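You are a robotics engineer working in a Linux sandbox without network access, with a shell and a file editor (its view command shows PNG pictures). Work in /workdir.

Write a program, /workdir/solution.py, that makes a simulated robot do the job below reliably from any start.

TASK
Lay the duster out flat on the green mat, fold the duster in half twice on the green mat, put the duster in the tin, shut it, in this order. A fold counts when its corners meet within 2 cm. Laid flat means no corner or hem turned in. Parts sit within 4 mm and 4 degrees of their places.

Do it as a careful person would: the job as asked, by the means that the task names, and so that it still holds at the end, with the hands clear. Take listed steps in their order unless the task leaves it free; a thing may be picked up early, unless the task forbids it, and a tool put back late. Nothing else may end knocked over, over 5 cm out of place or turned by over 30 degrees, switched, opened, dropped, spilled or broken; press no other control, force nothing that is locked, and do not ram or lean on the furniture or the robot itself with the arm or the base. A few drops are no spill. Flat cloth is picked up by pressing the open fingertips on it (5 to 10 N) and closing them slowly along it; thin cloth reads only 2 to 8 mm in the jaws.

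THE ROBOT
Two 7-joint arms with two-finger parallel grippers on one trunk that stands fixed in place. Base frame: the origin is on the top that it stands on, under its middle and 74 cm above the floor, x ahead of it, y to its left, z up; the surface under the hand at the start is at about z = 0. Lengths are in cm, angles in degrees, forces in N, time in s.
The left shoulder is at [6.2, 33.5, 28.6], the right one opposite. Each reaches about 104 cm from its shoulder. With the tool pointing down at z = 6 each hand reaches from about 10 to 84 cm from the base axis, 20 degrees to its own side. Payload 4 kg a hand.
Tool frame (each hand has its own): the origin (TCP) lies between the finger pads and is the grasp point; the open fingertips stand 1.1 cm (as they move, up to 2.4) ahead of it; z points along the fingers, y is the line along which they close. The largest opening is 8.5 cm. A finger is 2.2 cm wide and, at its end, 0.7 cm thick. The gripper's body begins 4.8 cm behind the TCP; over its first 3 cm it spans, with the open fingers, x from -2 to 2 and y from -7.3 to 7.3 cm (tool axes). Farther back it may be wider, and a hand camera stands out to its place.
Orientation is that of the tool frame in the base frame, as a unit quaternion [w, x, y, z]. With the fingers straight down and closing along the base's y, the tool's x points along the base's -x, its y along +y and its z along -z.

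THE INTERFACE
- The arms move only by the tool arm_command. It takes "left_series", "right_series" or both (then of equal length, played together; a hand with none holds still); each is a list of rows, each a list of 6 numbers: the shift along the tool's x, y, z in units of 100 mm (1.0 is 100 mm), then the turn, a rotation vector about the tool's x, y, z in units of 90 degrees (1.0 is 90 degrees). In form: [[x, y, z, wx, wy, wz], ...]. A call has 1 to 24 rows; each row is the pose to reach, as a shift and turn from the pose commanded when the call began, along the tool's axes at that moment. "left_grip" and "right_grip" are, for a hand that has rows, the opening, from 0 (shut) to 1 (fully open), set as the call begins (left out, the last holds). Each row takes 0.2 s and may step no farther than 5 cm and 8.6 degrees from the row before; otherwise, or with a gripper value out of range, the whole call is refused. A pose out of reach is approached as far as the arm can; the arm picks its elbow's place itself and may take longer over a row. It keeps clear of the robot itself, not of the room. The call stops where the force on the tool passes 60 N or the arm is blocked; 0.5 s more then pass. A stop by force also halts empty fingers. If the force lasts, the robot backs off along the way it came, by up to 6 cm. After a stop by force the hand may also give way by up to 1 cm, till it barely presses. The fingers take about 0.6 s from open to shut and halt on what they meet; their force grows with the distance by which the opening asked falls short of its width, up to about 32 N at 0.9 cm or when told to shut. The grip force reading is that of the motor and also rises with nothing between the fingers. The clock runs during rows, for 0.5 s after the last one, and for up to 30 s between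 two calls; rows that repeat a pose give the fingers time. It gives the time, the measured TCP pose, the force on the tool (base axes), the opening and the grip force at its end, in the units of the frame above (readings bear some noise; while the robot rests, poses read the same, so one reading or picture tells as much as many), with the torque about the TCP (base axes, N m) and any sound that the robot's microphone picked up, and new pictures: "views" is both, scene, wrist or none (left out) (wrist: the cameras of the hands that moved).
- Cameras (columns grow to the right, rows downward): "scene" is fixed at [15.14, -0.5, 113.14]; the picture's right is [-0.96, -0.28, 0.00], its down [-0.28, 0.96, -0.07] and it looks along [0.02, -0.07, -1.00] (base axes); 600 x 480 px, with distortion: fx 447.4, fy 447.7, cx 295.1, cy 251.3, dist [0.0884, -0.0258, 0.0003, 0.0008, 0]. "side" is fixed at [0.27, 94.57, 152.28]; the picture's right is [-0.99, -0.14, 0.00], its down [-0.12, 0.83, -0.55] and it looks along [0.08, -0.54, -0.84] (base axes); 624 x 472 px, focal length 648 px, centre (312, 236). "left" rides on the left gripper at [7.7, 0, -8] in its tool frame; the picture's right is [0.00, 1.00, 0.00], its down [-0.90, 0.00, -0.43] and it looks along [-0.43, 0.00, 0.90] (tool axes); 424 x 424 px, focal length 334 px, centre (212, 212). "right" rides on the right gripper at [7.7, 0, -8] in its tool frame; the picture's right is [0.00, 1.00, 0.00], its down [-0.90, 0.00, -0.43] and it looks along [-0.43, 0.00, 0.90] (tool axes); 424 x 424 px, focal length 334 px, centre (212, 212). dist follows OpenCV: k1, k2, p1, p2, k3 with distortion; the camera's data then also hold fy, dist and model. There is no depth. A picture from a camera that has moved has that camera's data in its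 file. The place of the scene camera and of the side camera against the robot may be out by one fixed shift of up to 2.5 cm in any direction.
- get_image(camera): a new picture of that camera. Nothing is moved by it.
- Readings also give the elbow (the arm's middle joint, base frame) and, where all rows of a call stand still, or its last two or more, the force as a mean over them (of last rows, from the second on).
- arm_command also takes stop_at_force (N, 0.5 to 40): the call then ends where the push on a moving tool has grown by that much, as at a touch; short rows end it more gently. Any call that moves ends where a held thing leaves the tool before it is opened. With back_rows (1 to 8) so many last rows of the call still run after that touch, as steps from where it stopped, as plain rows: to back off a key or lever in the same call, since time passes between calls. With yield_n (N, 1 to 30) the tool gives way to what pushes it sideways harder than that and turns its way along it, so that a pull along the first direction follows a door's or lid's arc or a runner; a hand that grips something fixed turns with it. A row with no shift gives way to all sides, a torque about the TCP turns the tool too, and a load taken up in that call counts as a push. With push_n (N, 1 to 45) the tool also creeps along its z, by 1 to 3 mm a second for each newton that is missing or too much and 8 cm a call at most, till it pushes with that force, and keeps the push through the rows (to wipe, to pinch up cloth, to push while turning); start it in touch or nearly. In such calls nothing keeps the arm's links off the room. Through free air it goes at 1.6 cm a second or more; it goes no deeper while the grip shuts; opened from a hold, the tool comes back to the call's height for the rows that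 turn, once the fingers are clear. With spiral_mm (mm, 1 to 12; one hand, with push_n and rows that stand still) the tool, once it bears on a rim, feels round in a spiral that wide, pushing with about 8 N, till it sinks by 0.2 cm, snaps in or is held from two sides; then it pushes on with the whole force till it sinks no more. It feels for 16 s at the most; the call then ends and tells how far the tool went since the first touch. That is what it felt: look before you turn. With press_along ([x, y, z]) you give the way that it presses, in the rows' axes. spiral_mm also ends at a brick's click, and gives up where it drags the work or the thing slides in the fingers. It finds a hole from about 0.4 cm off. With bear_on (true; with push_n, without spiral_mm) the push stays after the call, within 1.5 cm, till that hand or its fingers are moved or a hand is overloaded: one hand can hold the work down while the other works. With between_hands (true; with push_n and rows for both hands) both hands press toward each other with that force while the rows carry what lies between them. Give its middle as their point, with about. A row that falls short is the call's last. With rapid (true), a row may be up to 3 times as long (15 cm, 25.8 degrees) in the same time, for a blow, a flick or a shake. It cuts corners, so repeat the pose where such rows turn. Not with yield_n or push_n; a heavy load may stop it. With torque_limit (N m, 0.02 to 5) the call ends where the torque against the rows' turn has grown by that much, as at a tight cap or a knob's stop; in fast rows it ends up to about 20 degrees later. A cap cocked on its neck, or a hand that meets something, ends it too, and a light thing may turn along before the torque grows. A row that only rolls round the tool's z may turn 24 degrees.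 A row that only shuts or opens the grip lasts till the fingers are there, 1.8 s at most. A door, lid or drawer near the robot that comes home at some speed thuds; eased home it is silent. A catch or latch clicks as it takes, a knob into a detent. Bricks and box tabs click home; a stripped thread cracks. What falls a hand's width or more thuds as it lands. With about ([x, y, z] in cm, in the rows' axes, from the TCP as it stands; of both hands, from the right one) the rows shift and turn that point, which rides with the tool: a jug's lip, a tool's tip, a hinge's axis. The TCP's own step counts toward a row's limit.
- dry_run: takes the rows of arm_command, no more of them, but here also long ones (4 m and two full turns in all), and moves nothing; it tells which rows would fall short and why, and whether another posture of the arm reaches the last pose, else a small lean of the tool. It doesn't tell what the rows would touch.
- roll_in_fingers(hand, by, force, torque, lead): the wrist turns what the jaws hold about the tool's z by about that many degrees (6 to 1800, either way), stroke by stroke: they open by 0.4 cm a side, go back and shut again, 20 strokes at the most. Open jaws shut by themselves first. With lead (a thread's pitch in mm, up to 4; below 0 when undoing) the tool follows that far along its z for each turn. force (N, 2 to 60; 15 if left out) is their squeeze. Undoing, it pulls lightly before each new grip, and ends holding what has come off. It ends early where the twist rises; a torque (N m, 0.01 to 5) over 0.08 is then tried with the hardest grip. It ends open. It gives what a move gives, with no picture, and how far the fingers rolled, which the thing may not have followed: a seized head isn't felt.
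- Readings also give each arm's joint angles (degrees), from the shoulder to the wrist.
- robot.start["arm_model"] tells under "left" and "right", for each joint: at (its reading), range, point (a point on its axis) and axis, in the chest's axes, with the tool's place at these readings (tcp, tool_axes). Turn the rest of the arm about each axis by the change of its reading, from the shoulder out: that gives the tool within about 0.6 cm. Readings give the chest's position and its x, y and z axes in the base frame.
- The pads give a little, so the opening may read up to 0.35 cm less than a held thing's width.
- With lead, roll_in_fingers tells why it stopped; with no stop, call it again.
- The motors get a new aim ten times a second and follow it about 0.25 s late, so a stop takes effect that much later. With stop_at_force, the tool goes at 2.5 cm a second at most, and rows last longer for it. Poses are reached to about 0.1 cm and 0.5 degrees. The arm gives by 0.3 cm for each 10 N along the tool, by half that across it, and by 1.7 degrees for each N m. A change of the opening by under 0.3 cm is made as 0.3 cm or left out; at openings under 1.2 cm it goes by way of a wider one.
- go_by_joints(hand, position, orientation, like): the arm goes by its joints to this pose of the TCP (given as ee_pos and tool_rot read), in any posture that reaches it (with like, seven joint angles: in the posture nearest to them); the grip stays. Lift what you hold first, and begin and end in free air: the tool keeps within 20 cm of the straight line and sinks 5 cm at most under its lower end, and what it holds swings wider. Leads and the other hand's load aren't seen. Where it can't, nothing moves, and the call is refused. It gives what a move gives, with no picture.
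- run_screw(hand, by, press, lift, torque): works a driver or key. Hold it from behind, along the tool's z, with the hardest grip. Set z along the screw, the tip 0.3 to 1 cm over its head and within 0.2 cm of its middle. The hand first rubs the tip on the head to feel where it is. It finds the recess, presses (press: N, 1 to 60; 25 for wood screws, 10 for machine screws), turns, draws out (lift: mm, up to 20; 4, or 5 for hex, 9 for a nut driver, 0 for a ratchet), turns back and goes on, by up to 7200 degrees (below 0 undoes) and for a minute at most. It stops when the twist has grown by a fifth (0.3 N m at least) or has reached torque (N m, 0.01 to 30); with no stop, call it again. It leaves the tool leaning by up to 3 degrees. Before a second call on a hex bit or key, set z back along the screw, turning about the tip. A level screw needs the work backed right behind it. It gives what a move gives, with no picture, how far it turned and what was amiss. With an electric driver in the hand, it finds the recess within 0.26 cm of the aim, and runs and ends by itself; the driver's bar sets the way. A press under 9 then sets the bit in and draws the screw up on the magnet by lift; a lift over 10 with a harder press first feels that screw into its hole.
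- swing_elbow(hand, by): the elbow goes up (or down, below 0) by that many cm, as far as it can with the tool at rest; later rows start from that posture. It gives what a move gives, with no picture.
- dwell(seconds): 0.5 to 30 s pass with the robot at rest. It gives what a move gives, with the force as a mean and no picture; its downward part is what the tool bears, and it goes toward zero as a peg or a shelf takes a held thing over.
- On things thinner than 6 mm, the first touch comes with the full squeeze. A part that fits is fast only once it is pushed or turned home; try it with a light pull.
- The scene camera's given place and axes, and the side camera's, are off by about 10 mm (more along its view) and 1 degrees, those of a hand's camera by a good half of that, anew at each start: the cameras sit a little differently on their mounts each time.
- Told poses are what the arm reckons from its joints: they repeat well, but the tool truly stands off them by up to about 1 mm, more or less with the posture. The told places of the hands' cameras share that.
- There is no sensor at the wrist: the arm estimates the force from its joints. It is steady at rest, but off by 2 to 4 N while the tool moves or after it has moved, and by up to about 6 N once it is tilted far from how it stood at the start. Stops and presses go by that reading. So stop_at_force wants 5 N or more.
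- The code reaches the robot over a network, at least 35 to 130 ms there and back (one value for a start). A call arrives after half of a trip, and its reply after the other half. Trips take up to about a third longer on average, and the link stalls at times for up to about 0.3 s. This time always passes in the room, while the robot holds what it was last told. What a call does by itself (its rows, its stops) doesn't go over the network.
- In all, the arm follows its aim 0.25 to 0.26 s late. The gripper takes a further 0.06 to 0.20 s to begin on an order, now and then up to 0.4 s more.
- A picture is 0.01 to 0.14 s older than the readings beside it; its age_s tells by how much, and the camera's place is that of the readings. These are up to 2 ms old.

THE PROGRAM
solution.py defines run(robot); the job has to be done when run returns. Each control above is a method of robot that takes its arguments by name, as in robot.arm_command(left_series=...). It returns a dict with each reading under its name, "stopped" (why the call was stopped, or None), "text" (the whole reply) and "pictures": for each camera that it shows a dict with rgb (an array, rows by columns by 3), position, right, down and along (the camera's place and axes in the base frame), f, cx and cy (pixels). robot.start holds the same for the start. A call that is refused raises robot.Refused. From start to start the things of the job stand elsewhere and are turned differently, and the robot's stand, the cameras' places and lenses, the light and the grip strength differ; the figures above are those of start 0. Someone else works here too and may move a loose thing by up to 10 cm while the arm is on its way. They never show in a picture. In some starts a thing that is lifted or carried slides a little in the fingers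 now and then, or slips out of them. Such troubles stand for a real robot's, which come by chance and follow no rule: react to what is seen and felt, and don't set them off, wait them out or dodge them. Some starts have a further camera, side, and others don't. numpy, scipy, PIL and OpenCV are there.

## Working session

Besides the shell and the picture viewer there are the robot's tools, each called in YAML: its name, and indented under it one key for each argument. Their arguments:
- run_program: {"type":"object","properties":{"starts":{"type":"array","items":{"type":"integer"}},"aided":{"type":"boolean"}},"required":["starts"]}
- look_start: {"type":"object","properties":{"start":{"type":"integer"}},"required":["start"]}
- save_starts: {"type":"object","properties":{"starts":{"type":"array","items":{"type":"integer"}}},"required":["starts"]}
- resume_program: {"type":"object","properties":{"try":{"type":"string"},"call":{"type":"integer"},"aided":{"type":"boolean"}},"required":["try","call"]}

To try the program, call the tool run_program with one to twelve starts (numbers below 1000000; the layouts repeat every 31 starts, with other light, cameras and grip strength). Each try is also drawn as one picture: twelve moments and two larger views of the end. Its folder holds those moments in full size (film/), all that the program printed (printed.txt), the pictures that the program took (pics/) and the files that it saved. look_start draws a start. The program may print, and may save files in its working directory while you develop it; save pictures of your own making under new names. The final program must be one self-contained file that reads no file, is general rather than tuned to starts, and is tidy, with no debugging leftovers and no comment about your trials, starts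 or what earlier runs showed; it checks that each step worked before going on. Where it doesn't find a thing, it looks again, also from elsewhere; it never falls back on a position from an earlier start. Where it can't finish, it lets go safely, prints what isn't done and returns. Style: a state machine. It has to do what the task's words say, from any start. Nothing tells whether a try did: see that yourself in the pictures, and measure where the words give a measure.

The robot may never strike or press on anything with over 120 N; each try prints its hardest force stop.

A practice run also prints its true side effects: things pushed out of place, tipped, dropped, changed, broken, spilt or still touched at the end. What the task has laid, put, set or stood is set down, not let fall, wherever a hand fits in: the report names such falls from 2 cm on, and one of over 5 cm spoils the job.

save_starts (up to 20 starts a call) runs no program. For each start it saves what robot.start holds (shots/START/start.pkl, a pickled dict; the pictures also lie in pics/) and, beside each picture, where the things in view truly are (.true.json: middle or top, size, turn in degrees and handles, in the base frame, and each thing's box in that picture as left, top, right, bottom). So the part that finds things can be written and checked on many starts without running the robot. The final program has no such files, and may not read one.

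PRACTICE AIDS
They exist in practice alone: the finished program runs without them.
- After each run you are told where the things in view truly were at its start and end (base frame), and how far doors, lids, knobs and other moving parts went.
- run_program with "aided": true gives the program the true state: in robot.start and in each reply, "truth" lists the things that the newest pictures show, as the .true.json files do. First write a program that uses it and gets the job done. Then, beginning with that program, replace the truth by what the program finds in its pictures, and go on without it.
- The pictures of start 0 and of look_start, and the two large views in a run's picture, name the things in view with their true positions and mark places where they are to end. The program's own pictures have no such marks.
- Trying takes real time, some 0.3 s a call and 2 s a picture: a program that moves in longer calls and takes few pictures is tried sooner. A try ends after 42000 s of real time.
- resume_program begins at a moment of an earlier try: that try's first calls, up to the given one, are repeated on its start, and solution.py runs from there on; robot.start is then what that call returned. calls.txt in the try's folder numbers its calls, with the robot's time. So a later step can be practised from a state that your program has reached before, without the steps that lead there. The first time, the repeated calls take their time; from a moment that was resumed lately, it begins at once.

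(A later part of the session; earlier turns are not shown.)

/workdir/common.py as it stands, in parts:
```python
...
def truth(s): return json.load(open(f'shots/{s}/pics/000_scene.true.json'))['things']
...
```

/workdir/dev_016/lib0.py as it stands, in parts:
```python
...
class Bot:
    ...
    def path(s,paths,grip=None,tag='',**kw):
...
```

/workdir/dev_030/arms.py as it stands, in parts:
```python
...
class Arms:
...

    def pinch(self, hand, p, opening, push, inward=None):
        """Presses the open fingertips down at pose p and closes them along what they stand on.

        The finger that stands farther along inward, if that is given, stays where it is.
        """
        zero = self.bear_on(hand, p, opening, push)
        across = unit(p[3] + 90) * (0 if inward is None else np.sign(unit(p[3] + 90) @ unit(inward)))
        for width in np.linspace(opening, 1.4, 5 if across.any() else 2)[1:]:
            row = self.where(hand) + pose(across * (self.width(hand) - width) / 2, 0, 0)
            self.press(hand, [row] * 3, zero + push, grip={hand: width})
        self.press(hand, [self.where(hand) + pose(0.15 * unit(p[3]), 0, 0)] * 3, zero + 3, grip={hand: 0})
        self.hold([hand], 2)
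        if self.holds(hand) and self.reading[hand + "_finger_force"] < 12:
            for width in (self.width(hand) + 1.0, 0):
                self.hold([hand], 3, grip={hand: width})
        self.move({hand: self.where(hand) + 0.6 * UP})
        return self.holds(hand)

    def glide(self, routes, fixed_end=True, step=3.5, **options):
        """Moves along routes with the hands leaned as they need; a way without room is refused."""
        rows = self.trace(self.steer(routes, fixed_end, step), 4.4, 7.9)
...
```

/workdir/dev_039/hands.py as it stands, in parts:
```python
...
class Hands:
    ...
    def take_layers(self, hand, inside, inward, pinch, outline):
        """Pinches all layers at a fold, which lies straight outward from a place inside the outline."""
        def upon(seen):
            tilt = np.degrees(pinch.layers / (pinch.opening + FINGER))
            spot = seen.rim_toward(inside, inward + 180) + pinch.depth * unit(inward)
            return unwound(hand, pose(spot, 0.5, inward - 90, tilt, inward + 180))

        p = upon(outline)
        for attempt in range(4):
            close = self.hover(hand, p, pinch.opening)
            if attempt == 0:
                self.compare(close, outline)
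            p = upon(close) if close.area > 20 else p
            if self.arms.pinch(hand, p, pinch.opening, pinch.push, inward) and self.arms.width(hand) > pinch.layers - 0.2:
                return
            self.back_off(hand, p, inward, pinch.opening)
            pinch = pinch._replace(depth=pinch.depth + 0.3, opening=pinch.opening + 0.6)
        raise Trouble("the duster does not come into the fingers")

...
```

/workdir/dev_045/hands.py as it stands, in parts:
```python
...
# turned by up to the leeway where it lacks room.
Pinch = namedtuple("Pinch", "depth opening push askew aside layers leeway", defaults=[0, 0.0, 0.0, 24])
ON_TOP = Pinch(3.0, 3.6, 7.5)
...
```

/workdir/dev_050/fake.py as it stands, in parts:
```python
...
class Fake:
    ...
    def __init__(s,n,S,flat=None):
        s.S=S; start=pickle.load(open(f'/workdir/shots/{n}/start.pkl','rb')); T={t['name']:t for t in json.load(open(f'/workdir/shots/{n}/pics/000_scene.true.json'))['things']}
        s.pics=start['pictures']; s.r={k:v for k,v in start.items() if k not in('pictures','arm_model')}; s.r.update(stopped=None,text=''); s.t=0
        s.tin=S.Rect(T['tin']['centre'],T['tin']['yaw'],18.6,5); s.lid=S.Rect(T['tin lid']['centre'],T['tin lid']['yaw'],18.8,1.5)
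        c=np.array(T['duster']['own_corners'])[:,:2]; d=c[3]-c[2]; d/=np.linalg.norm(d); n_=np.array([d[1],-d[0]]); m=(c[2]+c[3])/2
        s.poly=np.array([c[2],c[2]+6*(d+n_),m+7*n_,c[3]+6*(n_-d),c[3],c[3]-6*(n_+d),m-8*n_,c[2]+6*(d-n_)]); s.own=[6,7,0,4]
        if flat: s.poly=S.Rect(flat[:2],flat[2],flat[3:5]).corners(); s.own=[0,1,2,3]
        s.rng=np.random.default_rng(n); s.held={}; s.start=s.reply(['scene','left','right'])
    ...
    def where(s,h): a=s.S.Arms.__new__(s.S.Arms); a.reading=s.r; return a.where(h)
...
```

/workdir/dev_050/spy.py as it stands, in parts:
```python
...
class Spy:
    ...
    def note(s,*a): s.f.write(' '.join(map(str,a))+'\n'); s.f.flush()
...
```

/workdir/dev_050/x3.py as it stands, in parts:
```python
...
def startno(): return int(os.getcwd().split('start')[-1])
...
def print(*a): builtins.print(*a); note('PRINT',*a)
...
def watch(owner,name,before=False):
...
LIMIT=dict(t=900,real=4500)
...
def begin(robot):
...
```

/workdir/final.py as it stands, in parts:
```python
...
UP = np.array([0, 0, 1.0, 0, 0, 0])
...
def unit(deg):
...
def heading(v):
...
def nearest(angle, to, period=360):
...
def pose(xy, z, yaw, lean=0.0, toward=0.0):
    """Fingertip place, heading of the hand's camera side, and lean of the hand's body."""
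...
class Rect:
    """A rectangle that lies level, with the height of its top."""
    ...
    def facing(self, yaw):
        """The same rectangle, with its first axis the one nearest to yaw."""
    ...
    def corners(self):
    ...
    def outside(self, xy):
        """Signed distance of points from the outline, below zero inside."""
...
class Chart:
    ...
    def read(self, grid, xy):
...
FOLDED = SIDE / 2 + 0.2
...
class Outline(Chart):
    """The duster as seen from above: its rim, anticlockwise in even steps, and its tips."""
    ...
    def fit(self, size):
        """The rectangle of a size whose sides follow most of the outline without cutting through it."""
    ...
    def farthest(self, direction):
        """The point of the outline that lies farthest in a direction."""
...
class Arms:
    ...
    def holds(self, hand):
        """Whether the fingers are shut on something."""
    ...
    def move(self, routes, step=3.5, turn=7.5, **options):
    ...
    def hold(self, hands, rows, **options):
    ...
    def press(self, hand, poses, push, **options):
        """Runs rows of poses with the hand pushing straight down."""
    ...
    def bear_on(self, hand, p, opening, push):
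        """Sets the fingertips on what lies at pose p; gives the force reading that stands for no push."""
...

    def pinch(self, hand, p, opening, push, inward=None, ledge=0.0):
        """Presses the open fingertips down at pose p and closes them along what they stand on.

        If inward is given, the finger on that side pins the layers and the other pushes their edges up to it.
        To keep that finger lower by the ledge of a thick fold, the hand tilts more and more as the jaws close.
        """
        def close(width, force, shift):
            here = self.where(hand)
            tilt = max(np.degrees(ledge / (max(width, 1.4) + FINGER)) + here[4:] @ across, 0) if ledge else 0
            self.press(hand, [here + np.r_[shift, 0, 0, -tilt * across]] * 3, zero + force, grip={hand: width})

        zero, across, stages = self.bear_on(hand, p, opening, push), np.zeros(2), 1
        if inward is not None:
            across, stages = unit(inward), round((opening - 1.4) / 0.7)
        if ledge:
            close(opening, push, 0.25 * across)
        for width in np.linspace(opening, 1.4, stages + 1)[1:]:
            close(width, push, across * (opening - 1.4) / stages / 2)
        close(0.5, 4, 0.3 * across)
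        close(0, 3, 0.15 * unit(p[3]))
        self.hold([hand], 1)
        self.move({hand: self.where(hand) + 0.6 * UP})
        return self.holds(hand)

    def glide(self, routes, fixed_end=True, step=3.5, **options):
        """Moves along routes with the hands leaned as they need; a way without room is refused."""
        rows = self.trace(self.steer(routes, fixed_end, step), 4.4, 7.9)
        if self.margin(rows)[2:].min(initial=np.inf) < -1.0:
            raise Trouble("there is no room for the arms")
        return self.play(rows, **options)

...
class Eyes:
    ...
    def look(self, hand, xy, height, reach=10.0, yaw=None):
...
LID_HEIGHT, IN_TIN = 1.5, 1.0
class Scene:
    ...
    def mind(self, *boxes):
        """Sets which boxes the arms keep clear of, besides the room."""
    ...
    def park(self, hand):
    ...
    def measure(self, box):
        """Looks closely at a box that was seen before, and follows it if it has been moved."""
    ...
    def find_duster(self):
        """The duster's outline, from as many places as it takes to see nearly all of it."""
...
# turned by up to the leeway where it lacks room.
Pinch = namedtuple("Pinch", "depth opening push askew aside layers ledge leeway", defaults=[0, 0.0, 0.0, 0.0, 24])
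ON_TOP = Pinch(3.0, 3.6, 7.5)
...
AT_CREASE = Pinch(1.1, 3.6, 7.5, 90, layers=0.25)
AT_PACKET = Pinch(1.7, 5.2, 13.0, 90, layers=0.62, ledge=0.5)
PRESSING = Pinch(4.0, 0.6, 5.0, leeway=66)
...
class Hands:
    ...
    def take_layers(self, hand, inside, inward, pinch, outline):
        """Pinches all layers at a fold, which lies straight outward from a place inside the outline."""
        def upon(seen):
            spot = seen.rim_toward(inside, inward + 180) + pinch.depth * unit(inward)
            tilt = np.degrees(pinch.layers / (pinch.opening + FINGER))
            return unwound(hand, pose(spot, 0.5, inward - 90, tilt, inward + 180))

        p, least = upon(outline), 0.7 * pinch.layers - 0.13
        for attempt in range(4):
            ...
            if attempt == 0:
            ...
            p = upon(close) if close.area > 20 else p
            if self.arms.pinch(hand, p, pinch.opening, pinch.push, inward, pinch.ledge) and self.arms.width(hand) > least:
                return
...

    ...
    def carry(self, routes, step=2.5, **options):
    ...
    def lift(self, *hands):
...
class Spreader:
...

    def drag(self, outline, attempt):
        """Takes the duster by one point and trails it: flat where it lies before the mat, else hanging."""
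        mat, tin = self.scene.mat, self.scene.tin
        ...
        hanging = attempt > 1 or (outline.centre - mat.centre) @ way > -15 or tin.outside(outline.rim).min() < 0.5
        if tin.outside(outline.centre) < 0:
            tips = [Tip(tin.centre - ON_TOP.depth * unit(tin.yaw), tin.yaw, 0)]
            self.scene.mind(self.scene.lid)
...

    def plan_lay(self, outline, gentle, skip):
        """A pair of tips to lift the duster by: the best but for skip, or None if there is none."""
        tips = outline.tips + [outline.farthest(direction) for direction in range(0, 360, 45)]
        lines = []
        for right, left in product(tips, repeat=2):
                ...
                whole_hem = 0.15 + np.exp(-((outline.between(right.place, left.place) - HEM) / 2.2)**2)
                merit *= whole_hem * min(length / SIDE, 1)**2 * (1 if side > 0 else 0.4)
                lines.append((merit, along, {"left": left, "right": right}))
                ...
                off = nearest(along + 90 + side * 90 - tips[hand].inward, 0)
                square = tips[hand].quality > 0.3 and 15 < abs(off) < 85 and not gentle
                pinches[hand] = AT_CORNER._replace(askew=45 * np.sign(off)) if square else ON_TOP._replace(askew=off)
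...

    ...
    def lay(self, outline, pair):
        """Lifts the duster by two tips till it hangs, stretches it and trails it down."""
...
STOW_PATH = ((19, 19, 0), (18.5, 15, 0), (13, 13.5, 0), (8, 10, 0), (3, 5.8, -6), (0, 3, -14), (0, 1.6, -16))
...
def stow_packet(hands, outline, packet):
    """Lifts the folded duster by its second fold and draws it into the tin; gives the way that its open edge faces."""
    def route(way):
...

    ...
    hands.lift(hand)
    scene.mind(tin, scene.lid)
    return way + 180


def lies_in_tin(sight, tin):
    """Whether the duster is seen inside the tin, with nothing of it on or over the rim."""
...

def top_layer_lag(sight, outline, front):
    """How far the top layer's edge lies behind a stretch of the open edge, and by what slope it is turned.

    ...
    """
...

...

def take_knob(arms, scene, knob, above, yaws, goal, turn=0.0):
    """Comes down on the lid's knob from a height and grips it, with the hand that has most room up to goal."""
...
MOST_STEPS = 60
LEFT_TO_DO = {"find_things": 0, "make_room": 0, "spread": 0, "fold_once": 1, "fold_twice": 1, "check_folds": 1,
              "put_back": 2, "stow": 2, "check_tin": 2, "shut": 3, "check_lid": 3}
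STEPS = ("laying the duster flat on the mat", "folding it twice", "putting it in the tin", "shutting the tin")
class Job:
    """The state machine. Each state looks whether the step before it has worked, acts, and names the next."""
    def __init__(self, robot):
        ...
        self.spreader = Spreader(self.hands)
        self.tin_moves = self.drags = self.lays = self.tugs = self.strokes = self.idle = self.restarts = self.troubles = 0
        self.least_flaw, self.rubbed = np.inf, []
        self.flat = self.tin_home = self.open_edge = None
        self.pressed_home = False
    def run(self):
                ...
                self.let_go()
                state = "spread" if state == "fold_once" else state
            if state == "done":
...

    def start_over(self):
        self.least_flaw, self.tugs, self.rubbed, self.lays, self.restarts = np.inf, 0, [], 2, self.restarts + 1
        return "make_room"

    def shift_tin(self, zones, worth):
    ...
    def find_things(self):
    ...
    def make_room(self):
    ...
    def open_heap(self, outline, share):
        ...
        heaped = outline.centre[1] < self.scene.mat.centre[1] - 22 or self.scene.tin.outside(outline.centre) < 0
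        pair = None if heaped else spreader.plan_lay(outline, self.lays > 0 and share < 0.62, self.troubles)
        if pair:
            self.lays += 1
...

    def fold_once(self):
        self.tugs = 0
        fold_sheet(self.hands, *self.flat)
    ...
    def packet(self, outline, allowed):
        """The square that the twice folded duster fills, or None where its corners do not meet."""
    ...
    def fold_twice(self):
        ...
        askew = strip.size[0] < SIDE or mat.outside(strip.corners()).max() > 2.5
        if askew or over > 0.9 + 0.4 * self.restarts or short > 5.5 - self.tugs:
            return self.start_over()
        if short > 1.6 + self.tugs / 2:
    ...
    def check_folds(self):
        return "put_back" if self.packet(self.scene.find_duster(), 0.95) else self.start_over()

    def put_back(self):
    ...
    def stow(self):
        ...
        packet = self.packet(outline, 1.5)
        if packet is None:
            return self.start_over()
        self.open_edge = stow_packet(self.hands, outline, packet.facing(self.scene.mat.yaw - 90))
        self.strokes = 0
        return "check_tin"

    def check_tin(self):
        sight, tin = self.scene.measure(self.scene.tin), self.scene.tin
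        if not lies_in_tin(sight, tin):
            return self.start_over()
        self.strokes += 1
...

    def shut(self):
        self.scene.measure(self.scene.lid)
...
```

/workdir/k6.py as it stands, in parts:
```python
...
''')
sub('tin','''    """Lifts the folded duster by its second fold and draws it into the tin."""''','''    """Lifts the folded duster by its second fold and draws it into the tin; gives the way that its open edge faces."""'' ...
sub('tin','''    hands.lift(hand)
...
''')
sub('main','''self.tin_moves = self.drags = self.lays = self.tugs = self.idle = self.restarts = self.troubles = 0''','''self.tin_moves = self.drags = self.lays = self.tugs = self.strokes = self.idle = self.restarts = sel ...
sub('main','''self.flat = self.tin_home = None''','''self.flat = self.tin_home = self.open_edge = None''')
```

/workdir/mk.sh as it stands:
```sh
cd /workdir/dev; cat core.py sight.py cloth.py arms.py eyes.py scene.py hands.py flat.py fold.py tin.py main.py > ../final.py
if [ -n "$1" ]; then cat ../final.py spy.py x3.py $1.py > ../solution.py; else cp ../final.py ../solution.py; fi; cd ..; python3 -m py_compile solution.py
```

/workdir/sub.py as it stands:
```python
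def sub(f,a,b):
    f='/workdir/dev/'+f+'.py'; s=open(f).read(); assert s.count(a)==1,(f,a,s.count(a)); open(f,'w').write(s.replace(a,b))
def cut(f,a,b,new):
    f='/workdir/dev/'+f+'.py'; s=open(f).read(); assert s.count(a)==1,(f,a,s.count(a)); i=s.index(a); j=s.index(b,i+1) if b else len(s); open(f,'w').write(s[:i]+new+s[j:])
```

```bash
cd /workdir; cp dev_049/sight.py dev/sight.py; cat > /tmp/e1.py <<'E'
import sys; sys.path.insert(0,'/workdir')
from sub import *
cut('tin','def top_layer_lag','def take_knob','')
sub('tin','into the tin; gives the way that its open edge faces."""','into the tin."""')
sub('tin','    scene.mind(tin, scene.lid)\n    return way + 180\n','    scene.mind(tin, scene.lid)\n')
sub('main','self.tugs = self.strokes = self.idle','self.tugs = self.idle')
sub('main','self.flat = self.tin_home = self.open_edge = None','self.flat = self.tin_home = None')
sub('main','''        self.open_edge = stow_packet(self.hands, outline, packet.facing(self.scene.mat.yaw - 90))
        self.strokes = 0
''','''        stow_packet(self.hands, outline, packet.facing(self.scene.mat.yaw - 90))
''')
cut('main','    def check_tin(self):','    def shut(self):','''    def check_tin(self):
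        return "shut" if lies_in_tin(self.scene.measure(self.scene.tin), self.scene.tin) else self.start_over("make_room")

''')
cut('arms','    def pinch(self','    def glide','''    def pinch(self, hand, p, opening, push, inward=None):
        """Presses the open fingertips down at pose p and closes them along what they stand on.

        If inward is given, the finger on that side pins the layers and the other pushes their edges up to it.
        """
        def close(width, force, shift):
            self.press(hand, [self.where(hand) + pose(shift, 0, 0)] * 3, zero + force, grip={hand: width})

        zero, across, stages = self.bear_on(hand, p, opening, push), np.zeros(2), 1
        if inward is not None:
            across, stages = unit(inward), round((opening - 1.4) / 0.7)
        for width in np.linspace(opening, 1.4, stages + 1)[1:]:
            close(width, push, across * (opening - 1.4) / stages / 2)
        close(0.5, 4, 0.3 * across)
        close(0, 3, 0.15 * unit(p[3]))
        self.hold([hand], 1)
        self.move({hand: self.where(hand) + 0.6 * UP})
        return self.holds(hand)

''')
sub('hands','layers ledge leeway", defaults=[0, 0.0, 0.0, 0.0, 24])','layers leeway", defaults=[0, 0.0, 0.0, 24])')
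sub('hands','AT_PACKET = Pinch(1.7, 5.2, 13.0, 90, layers=0.62, ledge=0.5)','AT_PACKET = Pinch(1.7, 5.7, 15.0, 90, layers=0.6)')
sub('hands','pinch.push, inward, pinch.ledge)','pinch.push, inward)')
# unfolding
sub('flat','''    def plan_lay(self, outline, gentle, skip):
        """A pair of tips to lift the duster by: the best but for skip, or None if there is none."""
        tips = outline.tips + [outline.farthest(direction) for direction in range(0, 360, 45)]
''','''    def plan_lay(self, outline, tips, doubled, skip):
        """A pair of the tips to lift the duster by: the best but for skip, or None if there is none.

        Where it still lies doubled, the top layer alone is taken, and rather not at the edge that it was laid by.
        """
''')
sub('flat','(1 if side > 0 else 0.4)','(1 if side > 0 else 0.1 if doubled else 0.4)')
sub('flat','and not gentle','and not doubled')
sub('main','''        pair = None if heaped else spreader.plan_lay(outline, self.lays > 0 and share < 0.62, self.troubles)
''','''        tips = [] if heaped else outline.tips + [outline.farthest(direction) for direction in range(0, 360, 45)]
        pair = spreader.plan_lay(outline, tips, self.lays > 0 and share < 0.62, self.troubles)
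''')
sub('main','''    def start_over(self):
        self.least_flaw, self.tugs, self.rubbed, self.lays, self.restarts = np.inf, 0, [], 2, self.restarts + 1
        return "make_room"
''','''    def start_over(self, state):
        self.least_flaw, self.tugs, self.rubbed, self.lays, self.restarts = np.inf, 0, [], 2, self.restarts + 1
        return state
''')
sub('main','''    def fold_once(self):
''','''    def unfold(self):
        """Lays a badly folded duster anew by its top layer, at the side that lies opposite the first crease."""
        outline = self.scene.find_duster()
        pair = self.spreader.plan_lay(outline, [outline.farthest(self.scene.mat.yaw + turn) for turn in (135, -135)], True, 0)
        if pair:
            self.spreader.lay(outline, pair)
        return "spread"

    def fold_once(self):
''')
sub('main','state = "spread" if state == "fold_once" else state','state = "spread" if state in ("unfold", "fold_once") else state')
sub('main','''short > 5.5 - self.tugs:
            return self.start_over()''','''short > 5.5 - self.tugs:
            return self.start_over("unfold")''')
sub('main','0.95) else self.start_over()','0.95) else self.start_over("unfold")')
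sub('main','''        if packet is None:
            return self.start_over()''','''        if packet is None:
            return self.start_over("make_room")''')
sub('main','''LEFT_TO_DO = {"find_things": 0, "make_room": 0, "spread": 0, "fold_once": 1, "fold_twice": 1, "check_folds": 1,
              "put_back"''','''LEFT_TO_DO = {"find_things": 0, "make_room": 0, "spread": 0, "unfold": 0, "fold_once": 1, "fold_twice": 1,
              "check_folds": 1, "put_back"''')
E
python3 /tmp/e1.py; cat > dev/s16.py <<'E'

STARTS=[434+k for k in (0,1,2,4,6,9,13,15,18,22,25,28)]
def idx(): return STARTS.index(startno()) if startno() in STARTS else startno()%12
LIMIT.update(t=930,real=5700)
watch(None,'straighten_strip',True); watch(Spreader,'rub_out',True); watch(Job,'start_over',True)
def _put_back(self):
    if self.restarts: raise Enough
    push=(15.,21.)[idx()%2]; note('>> S%d'%(idx()%2)); note('STATE stow after call',self.robot.n,'t',self.arms.reading['time'])
    hands,arms=self.hands,self.arms; outline=self.scene.find_duster(); packet=outline.fit((FOLDED,FOLDED)).facing(self.scene.mat.yaw-90)
    hands.scene.park('left'); LIMIT['look']=1
    hands.take_layers('right',packet.centre,packet.yaw+180,AT_PACKET._replace(push=push),outline)
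    p=arms.where('right'); way=packet.yaw
    hands.carry({'right':[pose(p[:2]-back*unit(way),z,p[3])+[0,0,0,0,*(share*p[4:])] for back,z,share in ((1,5,.7),(3,11,.3),(3,19,0))]})
    hands.carry({'right':pose(p[:2]-13*unit(way),19,p[3])})
    hands.carry({'right':[pose(p[:2]-b*unit(way),z,p[3],lean,way) for b,z,lean in STOW_PATH[2:]]},step=1.2,stop_at_force=12)
    arms.move({'right':[arms.where('right')+pose(1.2*unit(way),.3,0)]*3},grip={'right':arms.width('right')+2.4})
    hands.lift('right'); LIMIT['look']=0
    note('STATE check_tin after call',self.robot.n,'t',self.arms.reading['time'])
    return self.start_over('unfold')
Job.put_back=_put_back
def _unfold(self):
    outline=self.scene.find_duster(); k=idx()//2%2; note('STATE unfold after call',self.robot.n,'t',self.arms.reading['time']); note('>> U',k)
    turns=(135,-135) if k==0 or outline.area>300 else (135,45)
    pair=self.spreader.plan_lay(outline,[outline.farthest(self.scene.mat.yaw+t) for t in turns],True,0)
    if pair: self.spreader.lay(outline,pair)
    return 'spread'
Job.unfold=_unfold
if os.environ.get('V')=='2':
    def run(robot):
        job=begin(robot); job.find_things(); job.make_room(); job.scene.duster=np.array([24,22.])
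        job.robot._r.poly=Rect((24.7,22),0,14.2).corners(); job.put_back(); job.robot._r.poly=Rect((24.7,22),0,14.2).corners(); job.unfold()
        job.robot._r.poly=Rect((24.7,15),0,(14.2,28)).corners(); job.scene.duster=np.array([24,15.]); job.unfold()
E
sh mk.sh s16; for n in 434 436; do (V=2 timeout 500 python3 dev/fake.py $n 24.7 22 0 14 14 2>&1 | tail -12 | cut -c1-200; grep -E "plan_lay|margin (-|0)" runs/fake_start$n/log.txt | cut -c1-330) > /tmp/o$n.txt & done; wait; cat /tmp/o434.txt /tmp/o436.txt
```

```text
76 1 -0.6 [('l', [19, 26, 0, -78, 5, -25], 3.6, 0)]
76 2 -0.6 [('l', [19, 26, 0, -78, 5, -25], 3.6, 0)]
77 0 -0.6 [('l', [19, 26, 0, -78, 5, -25], 3.6, 0)]
77 1 -0.6 [('l', [19, 26, 0, -78, 5, -25], 3.6, 0)]
77 2 -0.6 [('l', [19, 26, 0, -78, 5, -25], 3.6, 0)]
78 0 -0.8 [('l', [19, 26, 0, -78, 5, -25], 3.6, 0)]
78 1 -0.8 [('l', [19, 26, 0, -78, 5, -25], 3.6, 0)]
78 2 -0.8 [('l', [19, 26, 0, -78, 5, -25], 3.6, 0)]
79 0 -0.8 [('l', [19, 26, 0, -78, 5, -25], 3.6, 0)]
80 0 -0.7 [('l', [19, 26, 1, -78, 5, -25], 4.2, 0)]
81 0 -0.0 [('l', [19, 26, 2, -78, 12, -25], 4.9, 4), ('r', [19, 4, 2, 102, 1, -6], 4.1, 11)]
sim 136 cpu 8
  margin -1.3 at 4 of 6 {'right': [38.0, -2.0, 2.0, 54.0, 0.0, 0.0]}
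  margin -1.3 at 0 of 2 {'right': [38.0, -2.0, 2.0, 54.0, -0.0, -0.0]}
  margin -1.2 at 0 of 9 {'right': [44.0, -12.0, 3.0, 54.0, 0.0, 0.0]}
  margin -1.3 at 0 of 4 {'right': [44.0, -12.0, 2.0, 54.0, 0.0, 0.0]}
  margin -1.3 at 0 of 2 {'right': [44.0, -12.0, 2.0, 54.0, -0.0, -0.0]}
  margin 0.6 at 0 of 3 {'right': [44.0, -12.0, 11.0, 54.0, 0.0, 0.0]}
== plan_lay [. [Tip([17.6, 29.0] -45 q0.00) Tip([17.7, 14.9] 45 q0.00)] True 0] -> None
== plan_lay [. [Tip([17.7, 28.9] -63 q0.00) Tip([17.7, 1.1] 63 q0.00)] True 0] -> Pair(c5.5 along90 {left:Tip([17.7, 28.9] -63 q0.00) right:Tip([17.7, 1.1] 63 q0.00)} {left:[19.0, 26.2, 0.8, -78.0, 5.4, -25.4] right:[19.0, 3.8, 0.4, 102.0, 0.8, -3.9]})
  margin -0.4 at 4 of 5 {'left': [19.0, 26.0, 2.0, -78.0, 5.0, -25.0]}
  margin -0.6 at 2 of 6 {'left': [19.0, 26.0, -1.0, -78.0, 5.0, -25.0]}
  margin -0.6 at 0 of 2 {'left': [19.0, 26.0, 0.0, -78.0, 5.0, -25.0]}
  margin -0.6 at 0 of 3 {'left': [19.0, 26.0, 0.0, -78.0, 5.0, -25.0]}
  margin -0.6 at 0 of 3 {'left': [19.0, 26.0, 0.0, -78.0, 5.0, -25.0]}
  margin -0.8 at 0 of 3 {'left': [19.0, 26.0, 0.0, -78.0, 5.0, -25.0]}
  margin -0.8 at 0 of 1 {'left': [19.0, 26.0, 0.0, -78.0, 5.0, -25.0]}
  margin -0.7 at 0 of 1 {'left': [19.0, 26.0, 1.0, -78.0, 5.0, -25.0]}
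  margin -0.0 at 0 of 6 {'left': [19.0, 26.0, 5.0, -78.0, 24.0, -8.0], 'right': [19.0, 4.0, 5.0, 102.0, 0.0, 0.0]}
113 1 -0.5 [('l', [19, 26, 0, -78, 5, -25], 3.6, 0)]
113 2 -0.5 [('l', [19, 26, 0, -78, 5, -25], 3.6, 0)]
114 0 -0.5 [('l', [19, 26, 0, -78, 5, -25], 3.6, 0)]
114 1 -0.5 [('l', [19, 26, 0, -78, 5, -25], 3.6, 0)]
114 2 -0.5 [('l', [19, 26, 0, -78, 5, -25], 3.6, 0)]
115 0 -0.7 [('l', [19, 26, 0, -78, 5, -25], 3.6, 0)]
115 1 -0.7 [('l', [19, 26, 0, -78, 5, -25], 3.6, 0)]
115 2 -0.7 [('l', [19, 26, 0, -78, 5, -25], 3.6, 0)]
116 0 -0.7 [('l', [19, 26, 0, -78, 5, -25], 3.6, 0)]
117 0 -0.6 [('l', [19, 26, 1, -78, 5, -25], 4.2, 0)]
118 0 0.1 [('l', [19, 26, 2, -78, 12, -25], 4.9, 4), ('r', [19, 4, 2, 102, 1, -6], 4.1, 11)]
sim 203 cpu 15
  margin -1.3 at 4 of 6 {'right': [34.0, -15.0, 2.0, 111.0, 0.0, 0.0]}
  margin -1.3 at 0 of 2 {'right': [34.0, -15.0, 2.0, 111.0, -0.0, 0.0]}
  margin -1.2 at 0 of 7 {'right': [38.0, -23.0, 3.0, 111.0, 0.0, 0.0]}
  margin -1.3 at 0 of 4 {'right': [38.0, -23.0, 2.0, 111.0, 0.0, 0.0]}
  margin -1.3 at 0 of 2 {'right': [38.0, -23.0, 2.0, 111.0, 0.0, -0.0]}
  margin 0.6 at 0 of 3 {'right': [38.0, -23.0, 11.0, 111.0, 0.0, 0.0]}
== plan_lay [. [Tip([17.7, 29.0] -45 q0.00) Tip([31.8, 29.0] -135 q0.00)] True 0] -> Pair(c8.0 along0 {left:Tip([31.8, 29.0] -135 q0.00) right:Tip([17.7, 29.0] -45 q0.00)} {left:[29.6, 26.9, 0.6, 0.0, 16.0, 0.0] right:[19.8, 26.9, 0.3, 192.0, 2.0, 0.4]})
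  margin -0.4 at 4 of 5 {'left': [30.0, 27.0, 2.0, 0.0, 16.0, 0.0]}
  margin -1.6 at 5 of 6 {'left': [30.0, 27.0, -1.0, 0.0, 16.0, 0.0]}
  margin -1.0 at 0 of 2 {'left': [30.0, 27.0, 0.0, 0.0, 16.0, 0.0]}
  margin -1.0 at 0 of 3 {'left': [30.0, 27.0, 0.0, 0.0, 16.0, 0.0]}
  margin -1.0 at 0 of 3 {'left': [30.0, 27.0, 0.0, 0.0, 16.0, 0.0]}
  margin -1.0 at 0 of 3 {'left': [30.0, 27.0, 0.0, 0.0, 16.0, 0.0]}
  margin -1.0 at 0 of 1 {'left': [30.0, 27.0, 0.0, 0.0, 16.0, 0.0]}
  margin -0.7 at 0 of 1 {'left': [30.0, 27.0, 1.0, 0.0, 16.0, 0.0]}
  margin 0.3 at 0 of 5 {'left': [30.0, 27.0, 5.0, 0.0, 23.0, 8.0], 'right': [20.0, 27.0, 5.0, 192.0, -7.0, -16.0]}
== plan_lay [. [Tip([17.6, 28.9] -63 q0.00) Tip([17.6, 1.1] 63 q0.00)] True 0] -> Pair(c5.5 along90 {left:Tip([17.6, 28.9] -63 q0.00) right:Tip([17.6, 1.1] 63 q0.00)} {left:[19.0, 26.3, 0.8, -78.0, 5.4, -25.4] right:[19.0, 3.8, 0.4, 102.0, 0.8, -3.9]})
  margin -0.3 at 4 of 5 {'left': [19.0, 26.0, 2.0, -78.0, 5.0, -25.0]}
  margin -0.5 at 2 of 6 {'left': [19.0, 26.0, -1.0, -78.0, 5.0, -25.0]}
  margin -0.5 at 0 of 2 {'left': [19.0, 26.0, 0.0, -78.0, 5.0, -25.0]}
  margin -0.5 at 0 of 3 {'left': [19.0, 26.0, 0.0, -78.0, 5.0, -25.0]}
  margin -0.5 at 0 of 3 {'left': [19.0, 26.0, 0.0, -78.0, 5.0, -25.0]}
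  margin -0.7 at 0 of 3 {'left': [19.0, 26.0, 0.0, -78.0, 5.0, -25.0]}
  margin -0.7 at 0 of 1 {'left': [19.0, 26.0, 0.0, -78.0, 5.0, -25.0]}
  margin -0.6 at 0 of 1 {'left': [19.0, 26.0, 1.0, -78.0, 5.0, -25.0]}
  margin 0.1 at 0 of 6 {'left': [19.0, 26.0, 5.0, -78.0, 24.0, -8.0], 'right': [19.0, 4.0, 5.0, 102.0, 0.0, 0.0]}
```

```bash
cd /workdir; cat > /tmp/e2.py <<'E'
import sys; sys.path.insert(0,'/workdir')
from sub import *
sub('flat','''    def plan_lay(self, outline, tips, doubled, skip):
        """A pair of the tips to lift''','''    def plan_lay(self, outline, doubled, skip):
        """A pair of tips to lift''')
sub('flat','''laid by.
        """
''','''laid by.
        """
        tips = outline.tips + [outline.farthest(direction) for direction in range(0, 360, 45)]
''')
sub('main','''        tips = [] if heaped else outline.tips + [outline.farthest(direction) for direction in range(0, 360, 45)]
        pair = spreader.plan_lay(outline, tips, self.lays > 0 and share < 0.62, self.troubles)
''','''        pair = None if heaped else spreader.plan_lay(outline, self.lays > 0 and share < 0.62, self.troubles)
''')
cut('main','    def unfold(self):','    def fold_once','''    def unfold(self):
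        """Lifts a badly folded duster by the open corner of its top layer, so that it falls open."""
        outline = self.scene.find_duster()
        self.spreader.drag(outline, 0, outline.farthest(self.scene.mat.yaw + 135))
        return "spread"

''')
sub('flat','''    def drag(self, outline, attempt):
''','''    def drag(self, outline, attempt, corner=None):
''')
sub('flat','''        if tin.outside(outline.centre) < 0:
''','''        if corner:
            tips, hanging = [corner], True
        elif tin.outside(outline.centre) < 0:
''')
E
python3 /tmp/e2.py; python3 - <<'E'
s=open('/workdir/dev/s16.py').read()
i=s.index('def _unfold'); j=s.index('Job.unfold=_unfold')
s=s[:i]+'''_unf=Job.unfold
def _unfold(self):
    k=int(idx()//2%3==2); note('>> U',k)
    if k: self.scene.find_duster(); return 'spread'
    return _unf(self)
'''+s[j:]
open('/workdir/dev/s16.py','w').write(s)
E
sh mk.sh s16; for n in 434 447; do (V=2 timeout 500 python3 dev/fake.py $n 24.7 22 0 14 14 2>&1 | grep -v '^[0-9]' | tail -12 | cut -c1-200; grep -E "plan_lay|>> take|margin (-|0)" runs/fake_start$n/log.txt | tail -8| cut -c1-230) > /tmp/o$n.txt & done; wait; cat /tmp/o434.txt /tmp/o447.txt
```

```text
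STATE find_things 0 0
STATE make_room 22 31.4
STATE unfold 53 79.6
STATE unfold 70 109.8
sim 141 cpu 8
  margin -1.3 at 4 of 6 {'right': [38.0, -2.0, 2.0, 54.0, 0.0, 0.0]}
  margin -1.3 at 0 of 2 {'right': [38.0, -2.0, 2.0, 54.0, -0.0, -0.0]}
  margin -1.2 at 0 of 9 {'right': [44.0, -12.0, 3.0, 54.0, 0.0, 0.0]}
  margin -1.3 at 0 of 4 {'right': [44.0, -12.0, 2.0, 54.0, 0.0, 0.0]}
  margin -1.3 at 0 of 2 {'right': [44.0, -12.0, 2.0, 54.0, -0.0, -0.0]}
  margin 0.6 at 0 of 3 {'right': [44.0, -12.0, 11.0, 54.0, 0.0, 0.0]}
>> take [. right [19.7, 26.9, 0.3, -32.8, 1.7, -1.1] Tip([17.6, 29.0] -45 q0.00) [3.00 3.60 7.50 0 0.00 0.00 24]]
>> take [. right [19.0, 26.2, 0.3, -51.2, 1.3, -1.6] Tip([17.7, 28.9] -63 q0.00) [3.00 3.60 7.50 0 0.00 0.00 24]]
STATE find_things 0 0
STATE make_room 22 31.4
STATE unfold 53 79.6
STATE unfold 70 109.8
sim 141 cpu 8
  margin -1.3 at 4 of 6 {'right': [37.0, -2.0, 2.0, 78.0, 0.0, 0.0]}
  margin -1.3 at 0 of 2 {'right': [37.0, -2.0, 2.0, 78.0, -0.0, -0.0]}
  margin -1.2 at 0 of 7 {'right': [45.0, -4.0, 3.0, 90.0, 0.0, 0.0]}
  margin -1.3 at 0 of 4 {'right': [45.0, -4.0, 2.0, 90.0, 0.0, 0.0]}
  margin -1.3 at 0 of 2 {'right': [45.0, -4.0, 2.0, 90.0, -0.0, -0.0]}
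  margin 0.6 at 0 of 3 {'right': [45.0, -4.0, 11.0, 90.0, 0.0, 0.0]}
>> take [. right [19.8, 26.9, 0.3, -33.3, 1.7, -1.1] Tip([17.7, 29.0] -45 q0.00) [3.00 3.60 7.50 0 0.00 0.00 24]]
>> take [. right [19.0, 26.2, 0.3, -51.2, 1.3, -1.6] Tip([17.7, 28.9] -63 q0.00) [3.00 3.60 7.50 0 0.00 0.00 24]]
```

```bash
cd /workdir; R=1 A=22,14,26 python3 st.py 480 4 050_start417:395-999; python3 t22.py 047 048 049 050 | cut -c1-230
```

```text
047314 DR [0.75 d22 z3.0] LA [0.98 d39 z1.7] [0.97 d38 z1.9] [0.99 d38 z1.6] PL [0.98 d38 z1.6] PL [0.97 d38 z1.7] FOLD
047319 DR [0.69 d20 z4.3] LA [0.98 d39 z1.7] PL [0.96 d36 z2.1] FOLD
047321 DR [0.52 d17 z4.1] LA [0.96 d38 z1.8] PL [0.96 d38 z1.7] FOLD
047323 DR [0.64 d22 z4.0] LA [0.99 d39 z1.5] PL [0.99 d38 z1.5] FOLD
047326 DR [0.57 d22 z4.7] LA [0.69 d27 z2.8] LA [0.96 d38 z1.7] PL [0.99 d38 z1.5] FOLD
047333 DR [0.56 d12 z4.2] LA [0.64 d26 z2.6] LA [0.88 d34 z2.1] SM [0.91 d36 z2.8] SM [0.93 d36 z2.1] SM [0.92 d34 z2.9] SM [0.74 d28 z4.2] LA [0.84 d30 z3.9] SM [0.85 d30 z3.8] SM [0.85 d33 z4.1] SM [0.86 d34 z4.0] SM [0.89 d35 z
047334 DR [0.72 d25 z3.3] LA [1.0 d38 z2.0] PL [0.99 d38 z1.6] FOLD
047335 DR [0.79 d23 z2.7] LA [0.89 d36 z1.8] SM [0.86 d36 z2.6] SM [0.93 d37 z1.7] SM [0.96 d38 z1.6] PL [0.98 d38 z1.7] PL [0.96 d38 z1.7] FOLD
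047337 DR [0.64 d22 z4.1] LA [0.93 d35 z2.4] SM [0.98 d38 z1.8] PL [0.95 d34 z2.2] SM [0.97 d36 z1.7] FOLD
047338 DR [0.65 d21 z3.5] LA [0.98 d38 z1.6] [0.96 d37 z1.8] [0.98 d38 z1.6] PL [0.98 d38 z1.6] FOLD
047339 DR [0.76 d23 z3.3] LA [0.98 d38 z1.5] PL [0.98 d38 z1.5] FOLD
047340 DR [0.73 d24 z3.6] LA [0.99 d39 z1.6] PL [0.99 d39 z1.6] FOLD
048341 DR [0.67 d23 z4.8] LA [0.96 d37 z1.7] [0.93 d36 z2.3] [0.97 d38 z1.7] PL [0.97 d38 z1.7] FOLD
048342 DR [0.67 d22 z3.5] LA [0.98 d38 z1.6] [0.94 d35 z2.3] [0.98 d38 z1.5] [0.97 d38 z1.5] [0.98 d38 z1.6] PL [0.97 d38 z1.7] FOLD
048343 DR [0.53 d23 z4.6] LA [0.98 d38 z1.6] PL [0.98 d38 z1.6] FOLD
048344 DR [0.65 d26 z4.8] LA [0.98 d38 z1.6] PL [0.98 d38 z1.6] SM [0.98 d38 z1.6] FOLD
048347 DR [0.52 d17 z5.5] LA [0.98 d36 z1.5] [0.96 d35 z1.6] [0.98 d37 z1.6] [0.98 d36 z1.6] [0.99 d37 z1.6] PL [0.98 d38 z1.5] FOLD
048348 DR [0.7 d21 z3.7] LA [0.98 d39 z1.6] PL [0.98 d39 z1.6] FOLD
048350 DR [0.69 d21 z3.9] LA [0.98 d38 z1.7] PL [0.96 d36 z2.1] FOLD
048353 DR [0.75 d22 z3.0] LA [0.98 d38 z1.6] PL [0.98 d38 z1.7] FOLD
048356 DR [0.37 d7 z4.7] LA [0.81 d29 z2.0] SM [0.87 d30 z2.6] SM [0.88 d30 z2.6] SM [0.88 d35 z3.4] SM [0.88 d31 z2.5] SM [0.94 d36 z2.4] [0.93 d35 z2.4] [0.95 d37 z2.4] [0.93 d36 z2.4] [0.97 d38 z2.0] PL [0.93 d35 z2.1] SM [0.94
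048363 DR [0.68 d25 z3.9] LA [0.98 d38 z1.6] [0.95 d36 z2.5] [0.98 d38 z1.5] PL [0.99 d38 z1.5] FOLD
048364 DR ! [0.74 d28 z3.8] LA [0.92 d27 z2.5] LA [0.98 d38 z1.7] PL [0.99 d38 z1.6] FOLD
048368 DR [0.7 d20 z3.5] LA [0.94 d38 z1.9] PL [0.97 d38 z1.6] FOLD
049372 DR [0.66 d24 z5.0] LA [0.96 d36 z1.9] [0.88 d32 z2.6] [0.97 d38 z1.7] [0.95 d36 z1.7] [0.97 d38 z1.7] PL [0.96 d38 z2.0] FOLD
049377 DR [0.77 d27 z3.0] LA [0.99 d38 z1.5] PL [0.98 d38 z1.5] FOLD
049378 DR [0.59 d19 z5.3] LA [0.98 d38 z1.5] [0.97 d37 z1.8] [0.99 d39 z1.5] PL [0.98 d38 z1.6] FOLD
049380 DR [0.75 d27 z3.2] LA [0.99 d38 z1.5] PL [0.99 d38 z1.5] FOLD
049382 DR [0.63 d21 z3.9] LA [0.97 d37 z2.0] [0.95 d35 z2.5] [0.98 d37 z1.6] [0.95 d36 z2.7] [0.98 d38 z1.6] PL [0.98 d38 z1.6] FOLD
049386 DR [0.75 d25 z3.8] LA [0.98 d39 z1.6] PL [0.98 d39 z1.6] FOLD
049389 DR [0.61 d19 z3.2] LA [0.98 d39 z1.6] PL [0.98 d39 z1.6] FOLD
049390 DR [0.74 d24 z3.6] LA [0.99 d39 z1.6] PL [0.99 d38 z1.6] FOLD
049391 DR [0.61 d26 z2.9] LA [0.97 d38 z1.7] PL [0.97 d39 z1.7] FOLD
049392 DR [0.85 d28 z3.9] SM [0.87 d34 z3.3] SM [0.89 d35 z2.1] SM [0.98 d36 z1.6] [0.93 d35 z2.9] [0.98 d38 z1.6] PL [0.9 d36 z2.2] SM [0.99 d38 z1.5] PL [0.99 d38 z1.2] FOLD
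049393 DR [0.74 d24 z3.3] LA [0.99 d39 z1.6] PL [0.99 d38 z1.5] FOLD
049398 DR [0.64 d21 z3.7] LA [0.97 d38 z1.6] PL [0.98 d38 z1.5] FOLD
050406 DR [0.66 d26 z4.6] LA [0.92 d35 z3.2] [0.86 d33 z3.4] [0.94 d37 z3.0] [0.88 d33 z3.3] [0.96 d38 z1.5] PL [0.97 d38 z1.7] FOLD
050407 DR [0.72 d24 z4.0] LA [0.98 d39 z1.6] PL [0.98 d38 z1.6] FOLD
050408 DR [0.76 d27 z3.1] LA [0.98 d39 z1.7] PL [0.97 d38 z1.7] FOLD
050410 DR [0.7 d22 z3.9] LA [0.97 d39 z1.6] PL [0.97 d37 z2.2] [0.94 d37 z2.0] [0.97 d39 z1.6] FOLD
050411 DR [0.71 d25 z3.3] LA [0.94 d37 z2.7] [0.92 d35 z2.9] [0.96 d37 z1.6] [0.91 d33 z3.3] [0.89 d33 z3.2] SM [0.86 d32 z2.7] LA [0.97 d38 z1.7] [0.92 d37 z1.9] [0.95 d37 z1.7] [0.93 d35 z1.7] [0.99 d39 z1.6] PL [0.96 d37 z1.7] 
050412 DR [0.69 d21 z4.2] LA [0.98 d38 z1.6] [0.96 d37 z2.0] [0.98 d39 z1.6] PL [0.98 d38 z1.6] [0.97 d37 z1.6] [0.98 d39 z1.6] FOLD
050413 DR [0.69 d21 z3.4] LA [0.98 d38 z1.6] PL [0.98 d38 z1.6] FOLD
050414 DR [0.54 d17 z4.1] LA [0.97 d38 z1.6] PL [0.97 d38 z1.6] FOLD
050415 DR [0.74 d21 z3.2] LA [0.98 d39 z1.6] PL [0.98 d39 z1.6] PL [0.97 d38 z1.6] FOLD
050416 DR [0.73 d22 z3.9] LA [0.98 d38 z1.5] PL [0.98 d38 z1.5] FOLD
050417 DR [0.75 d25 z3.2] LA [0.98 d38 z1.6] PL [0.98 d38 z1.6] FOLD
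050421 DR [0.73 d24 z3.3] LA [0.98 d38 z1.6] PL [0.99 d38 z1.6] FOLD
```

View /workdir/m.png

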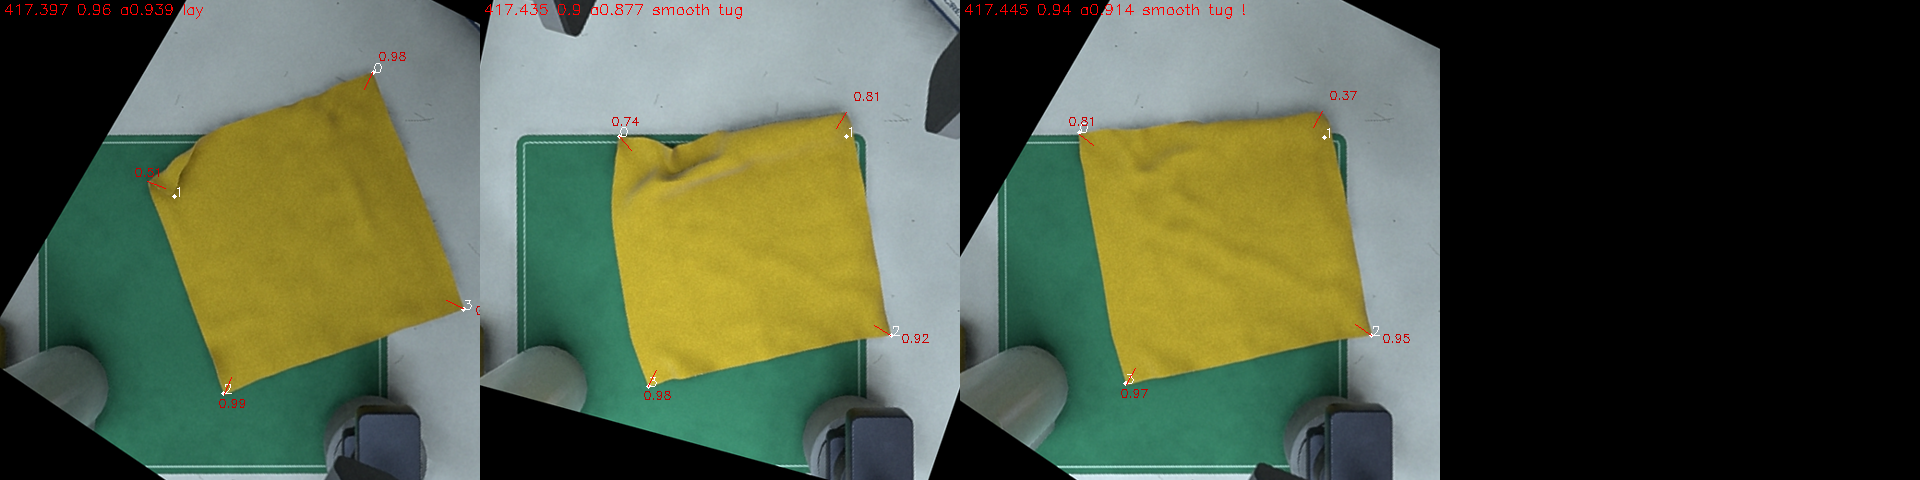

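```bash
cd /workdir; cat > dev/s16.py <<'E'

STARTS=[434+k for k in (3,4,5,8,9,11,13,17,18,24,25,28)]
def idx(): return STARTS.index(startno()) if startno() in STARTS else startno()%12
LIMIT.update(t=930,real=5600)
watch(None,'straighten_strip',True); watch(Spreader,'rub_out',True); watch(Job,'start_over',True)
_stow=Job.stow
def _put_back(self):
    global AT_PACKET
    if self.restarts and getattr(self,'stowed',0): raise Enough
    o,push=((7.5,15.),(7.5,22.),(5.7,22.))[idx()%3]; AT_PACKET=AT_PACKET._replace(opening=o,depth=o/2-1.15,push=push); note('>> S%d'%(idx()%3))
    return 'stow'
Job.put_back=_put_back
def _stow2(self):
    LIMIT['look']=1
    try: return _stow(self)
    finally: LIMIT['look']=0
Job.stow=_stow2
def _shut(self):
    self.stowed=1; return self.start_over('unfold')
Job.shut=_shut
_unf=Job.unfold
def _unfold(self):
    sc=self.scene
    if sc.tin.outside(sc.duster)>0: return _unf(self)
    note('STATE unfold after call',self.robot.n,'t',self.arms.reading['time'])
    sight=self.eyes.look('right',sc.tin.centre,37,12); outline=Outline([sight],sc.tin.centre,11,IN_TIN,blue_hides=False)
    c=np.array(self.robot.truth['duster']['own_corners'])[:,:2].mean(0)
    a=nearest(sc.tin.yaw+45,heading(c-outline.centre),90); tip=outline.farthest(a); tip.place=tip.place+.6*unit(tip.inward); sc.mind(sc.lid)
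    self.hands.wary=False; self.spreader.drag(outline,0,tip)
    return 'spread'
Job.unfold=_unfold
if os.environ.get('V')=='2':
    def run(robot):
        job=begin(robot); job.find_things(); job.make_room(); job.scene.duster=np.array([24,22.])
        job.robot._r.poly=Rect((24.7,22),0,14.2).corners(); job.put_back(); job.stow(); print(job.check_tin()); print(job.shut()); job.unfold()
E
sh mk.sh s16; for n in 437 438; do (V=2 timeout 500 python3 dev/fake.py $n 24.7 22 0 14 14 2>&1 | grep -v '^[0-9]' | tail -12 | cut -c1-200; grep -E "plan_lay|>> take|== pinch|margin (-|0)" runs/fake_start$n/log.txt | tail -5| cut -c1-230) > /tmp/o$n.txt & done; wait; cat /tmp/o437.txt /tmp/o438.txt
```

```text
STATE find_things 0 0
STATE make_room 22 31.4
STATE stow 31 45.6
STATE check_tin 58 90.2
shut
unfold
sim 131 cpu 11
  margin 0.6 at 0 of 3 {'right': [45.0, -10.0, 11.0, 90.0, 0.0, 0.0]}
== pinch [. right [24.7, 17.5, 0.5, -0.0, -0.0, -4.2] 7.50 15.00 89.97] -> True
>> take [. left [58.2, -5.3, 1.3, -135.1, -1.4, -1.4] Tip([60.3, -3.2] -135 q0.00) [3.00 3.60 7.50 0 0.00 0.00 24]]
  margin 0.8 at 10 of 31 {'left': [58.0, -5.0, 12.0, -135.0, -1.0, -1.0]}
== pinch [. left [58.2, -5.3, 1.3, -135.1, -1.4, -1.4] 3.60 7.50] -> True
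STATE find_things 0 0
STATE make_room 22 31.4
STATE stow 31 44.8
STATE check_tin 58 88.4
shut
unfold
sim 125 cpu 9
  margin -1.3 at 0 of 2 {'right': [41.0, -14.0, 2.0, 40.0, 0.0, 0.0]}
  margin 0.6 at 0 of 3 {'right': [41.0, -14.0, 11.0, 40.0, 0.0, 0.0]}
== pinch [. right [24.7, 17.5, 0.5, -0.0, -0.0, -4.2] 7.50 22.00 89.96] -> True
>> take [. left [47.8, -14.9, 1.3, -95.1, -0.2, -2.0] Tip([48.1, -11.9] -95 q0.00) [3.00 3.60 7.50 0 0.00 0.00 24]]
== pinch [. left [47.8, -14.9, 1.3, -95.1, -0.2, -2.0] 3.60 7.50] -> True
```

```bash
cd /workdir; cp -r dev dev_051
```

```text
(no output)
```

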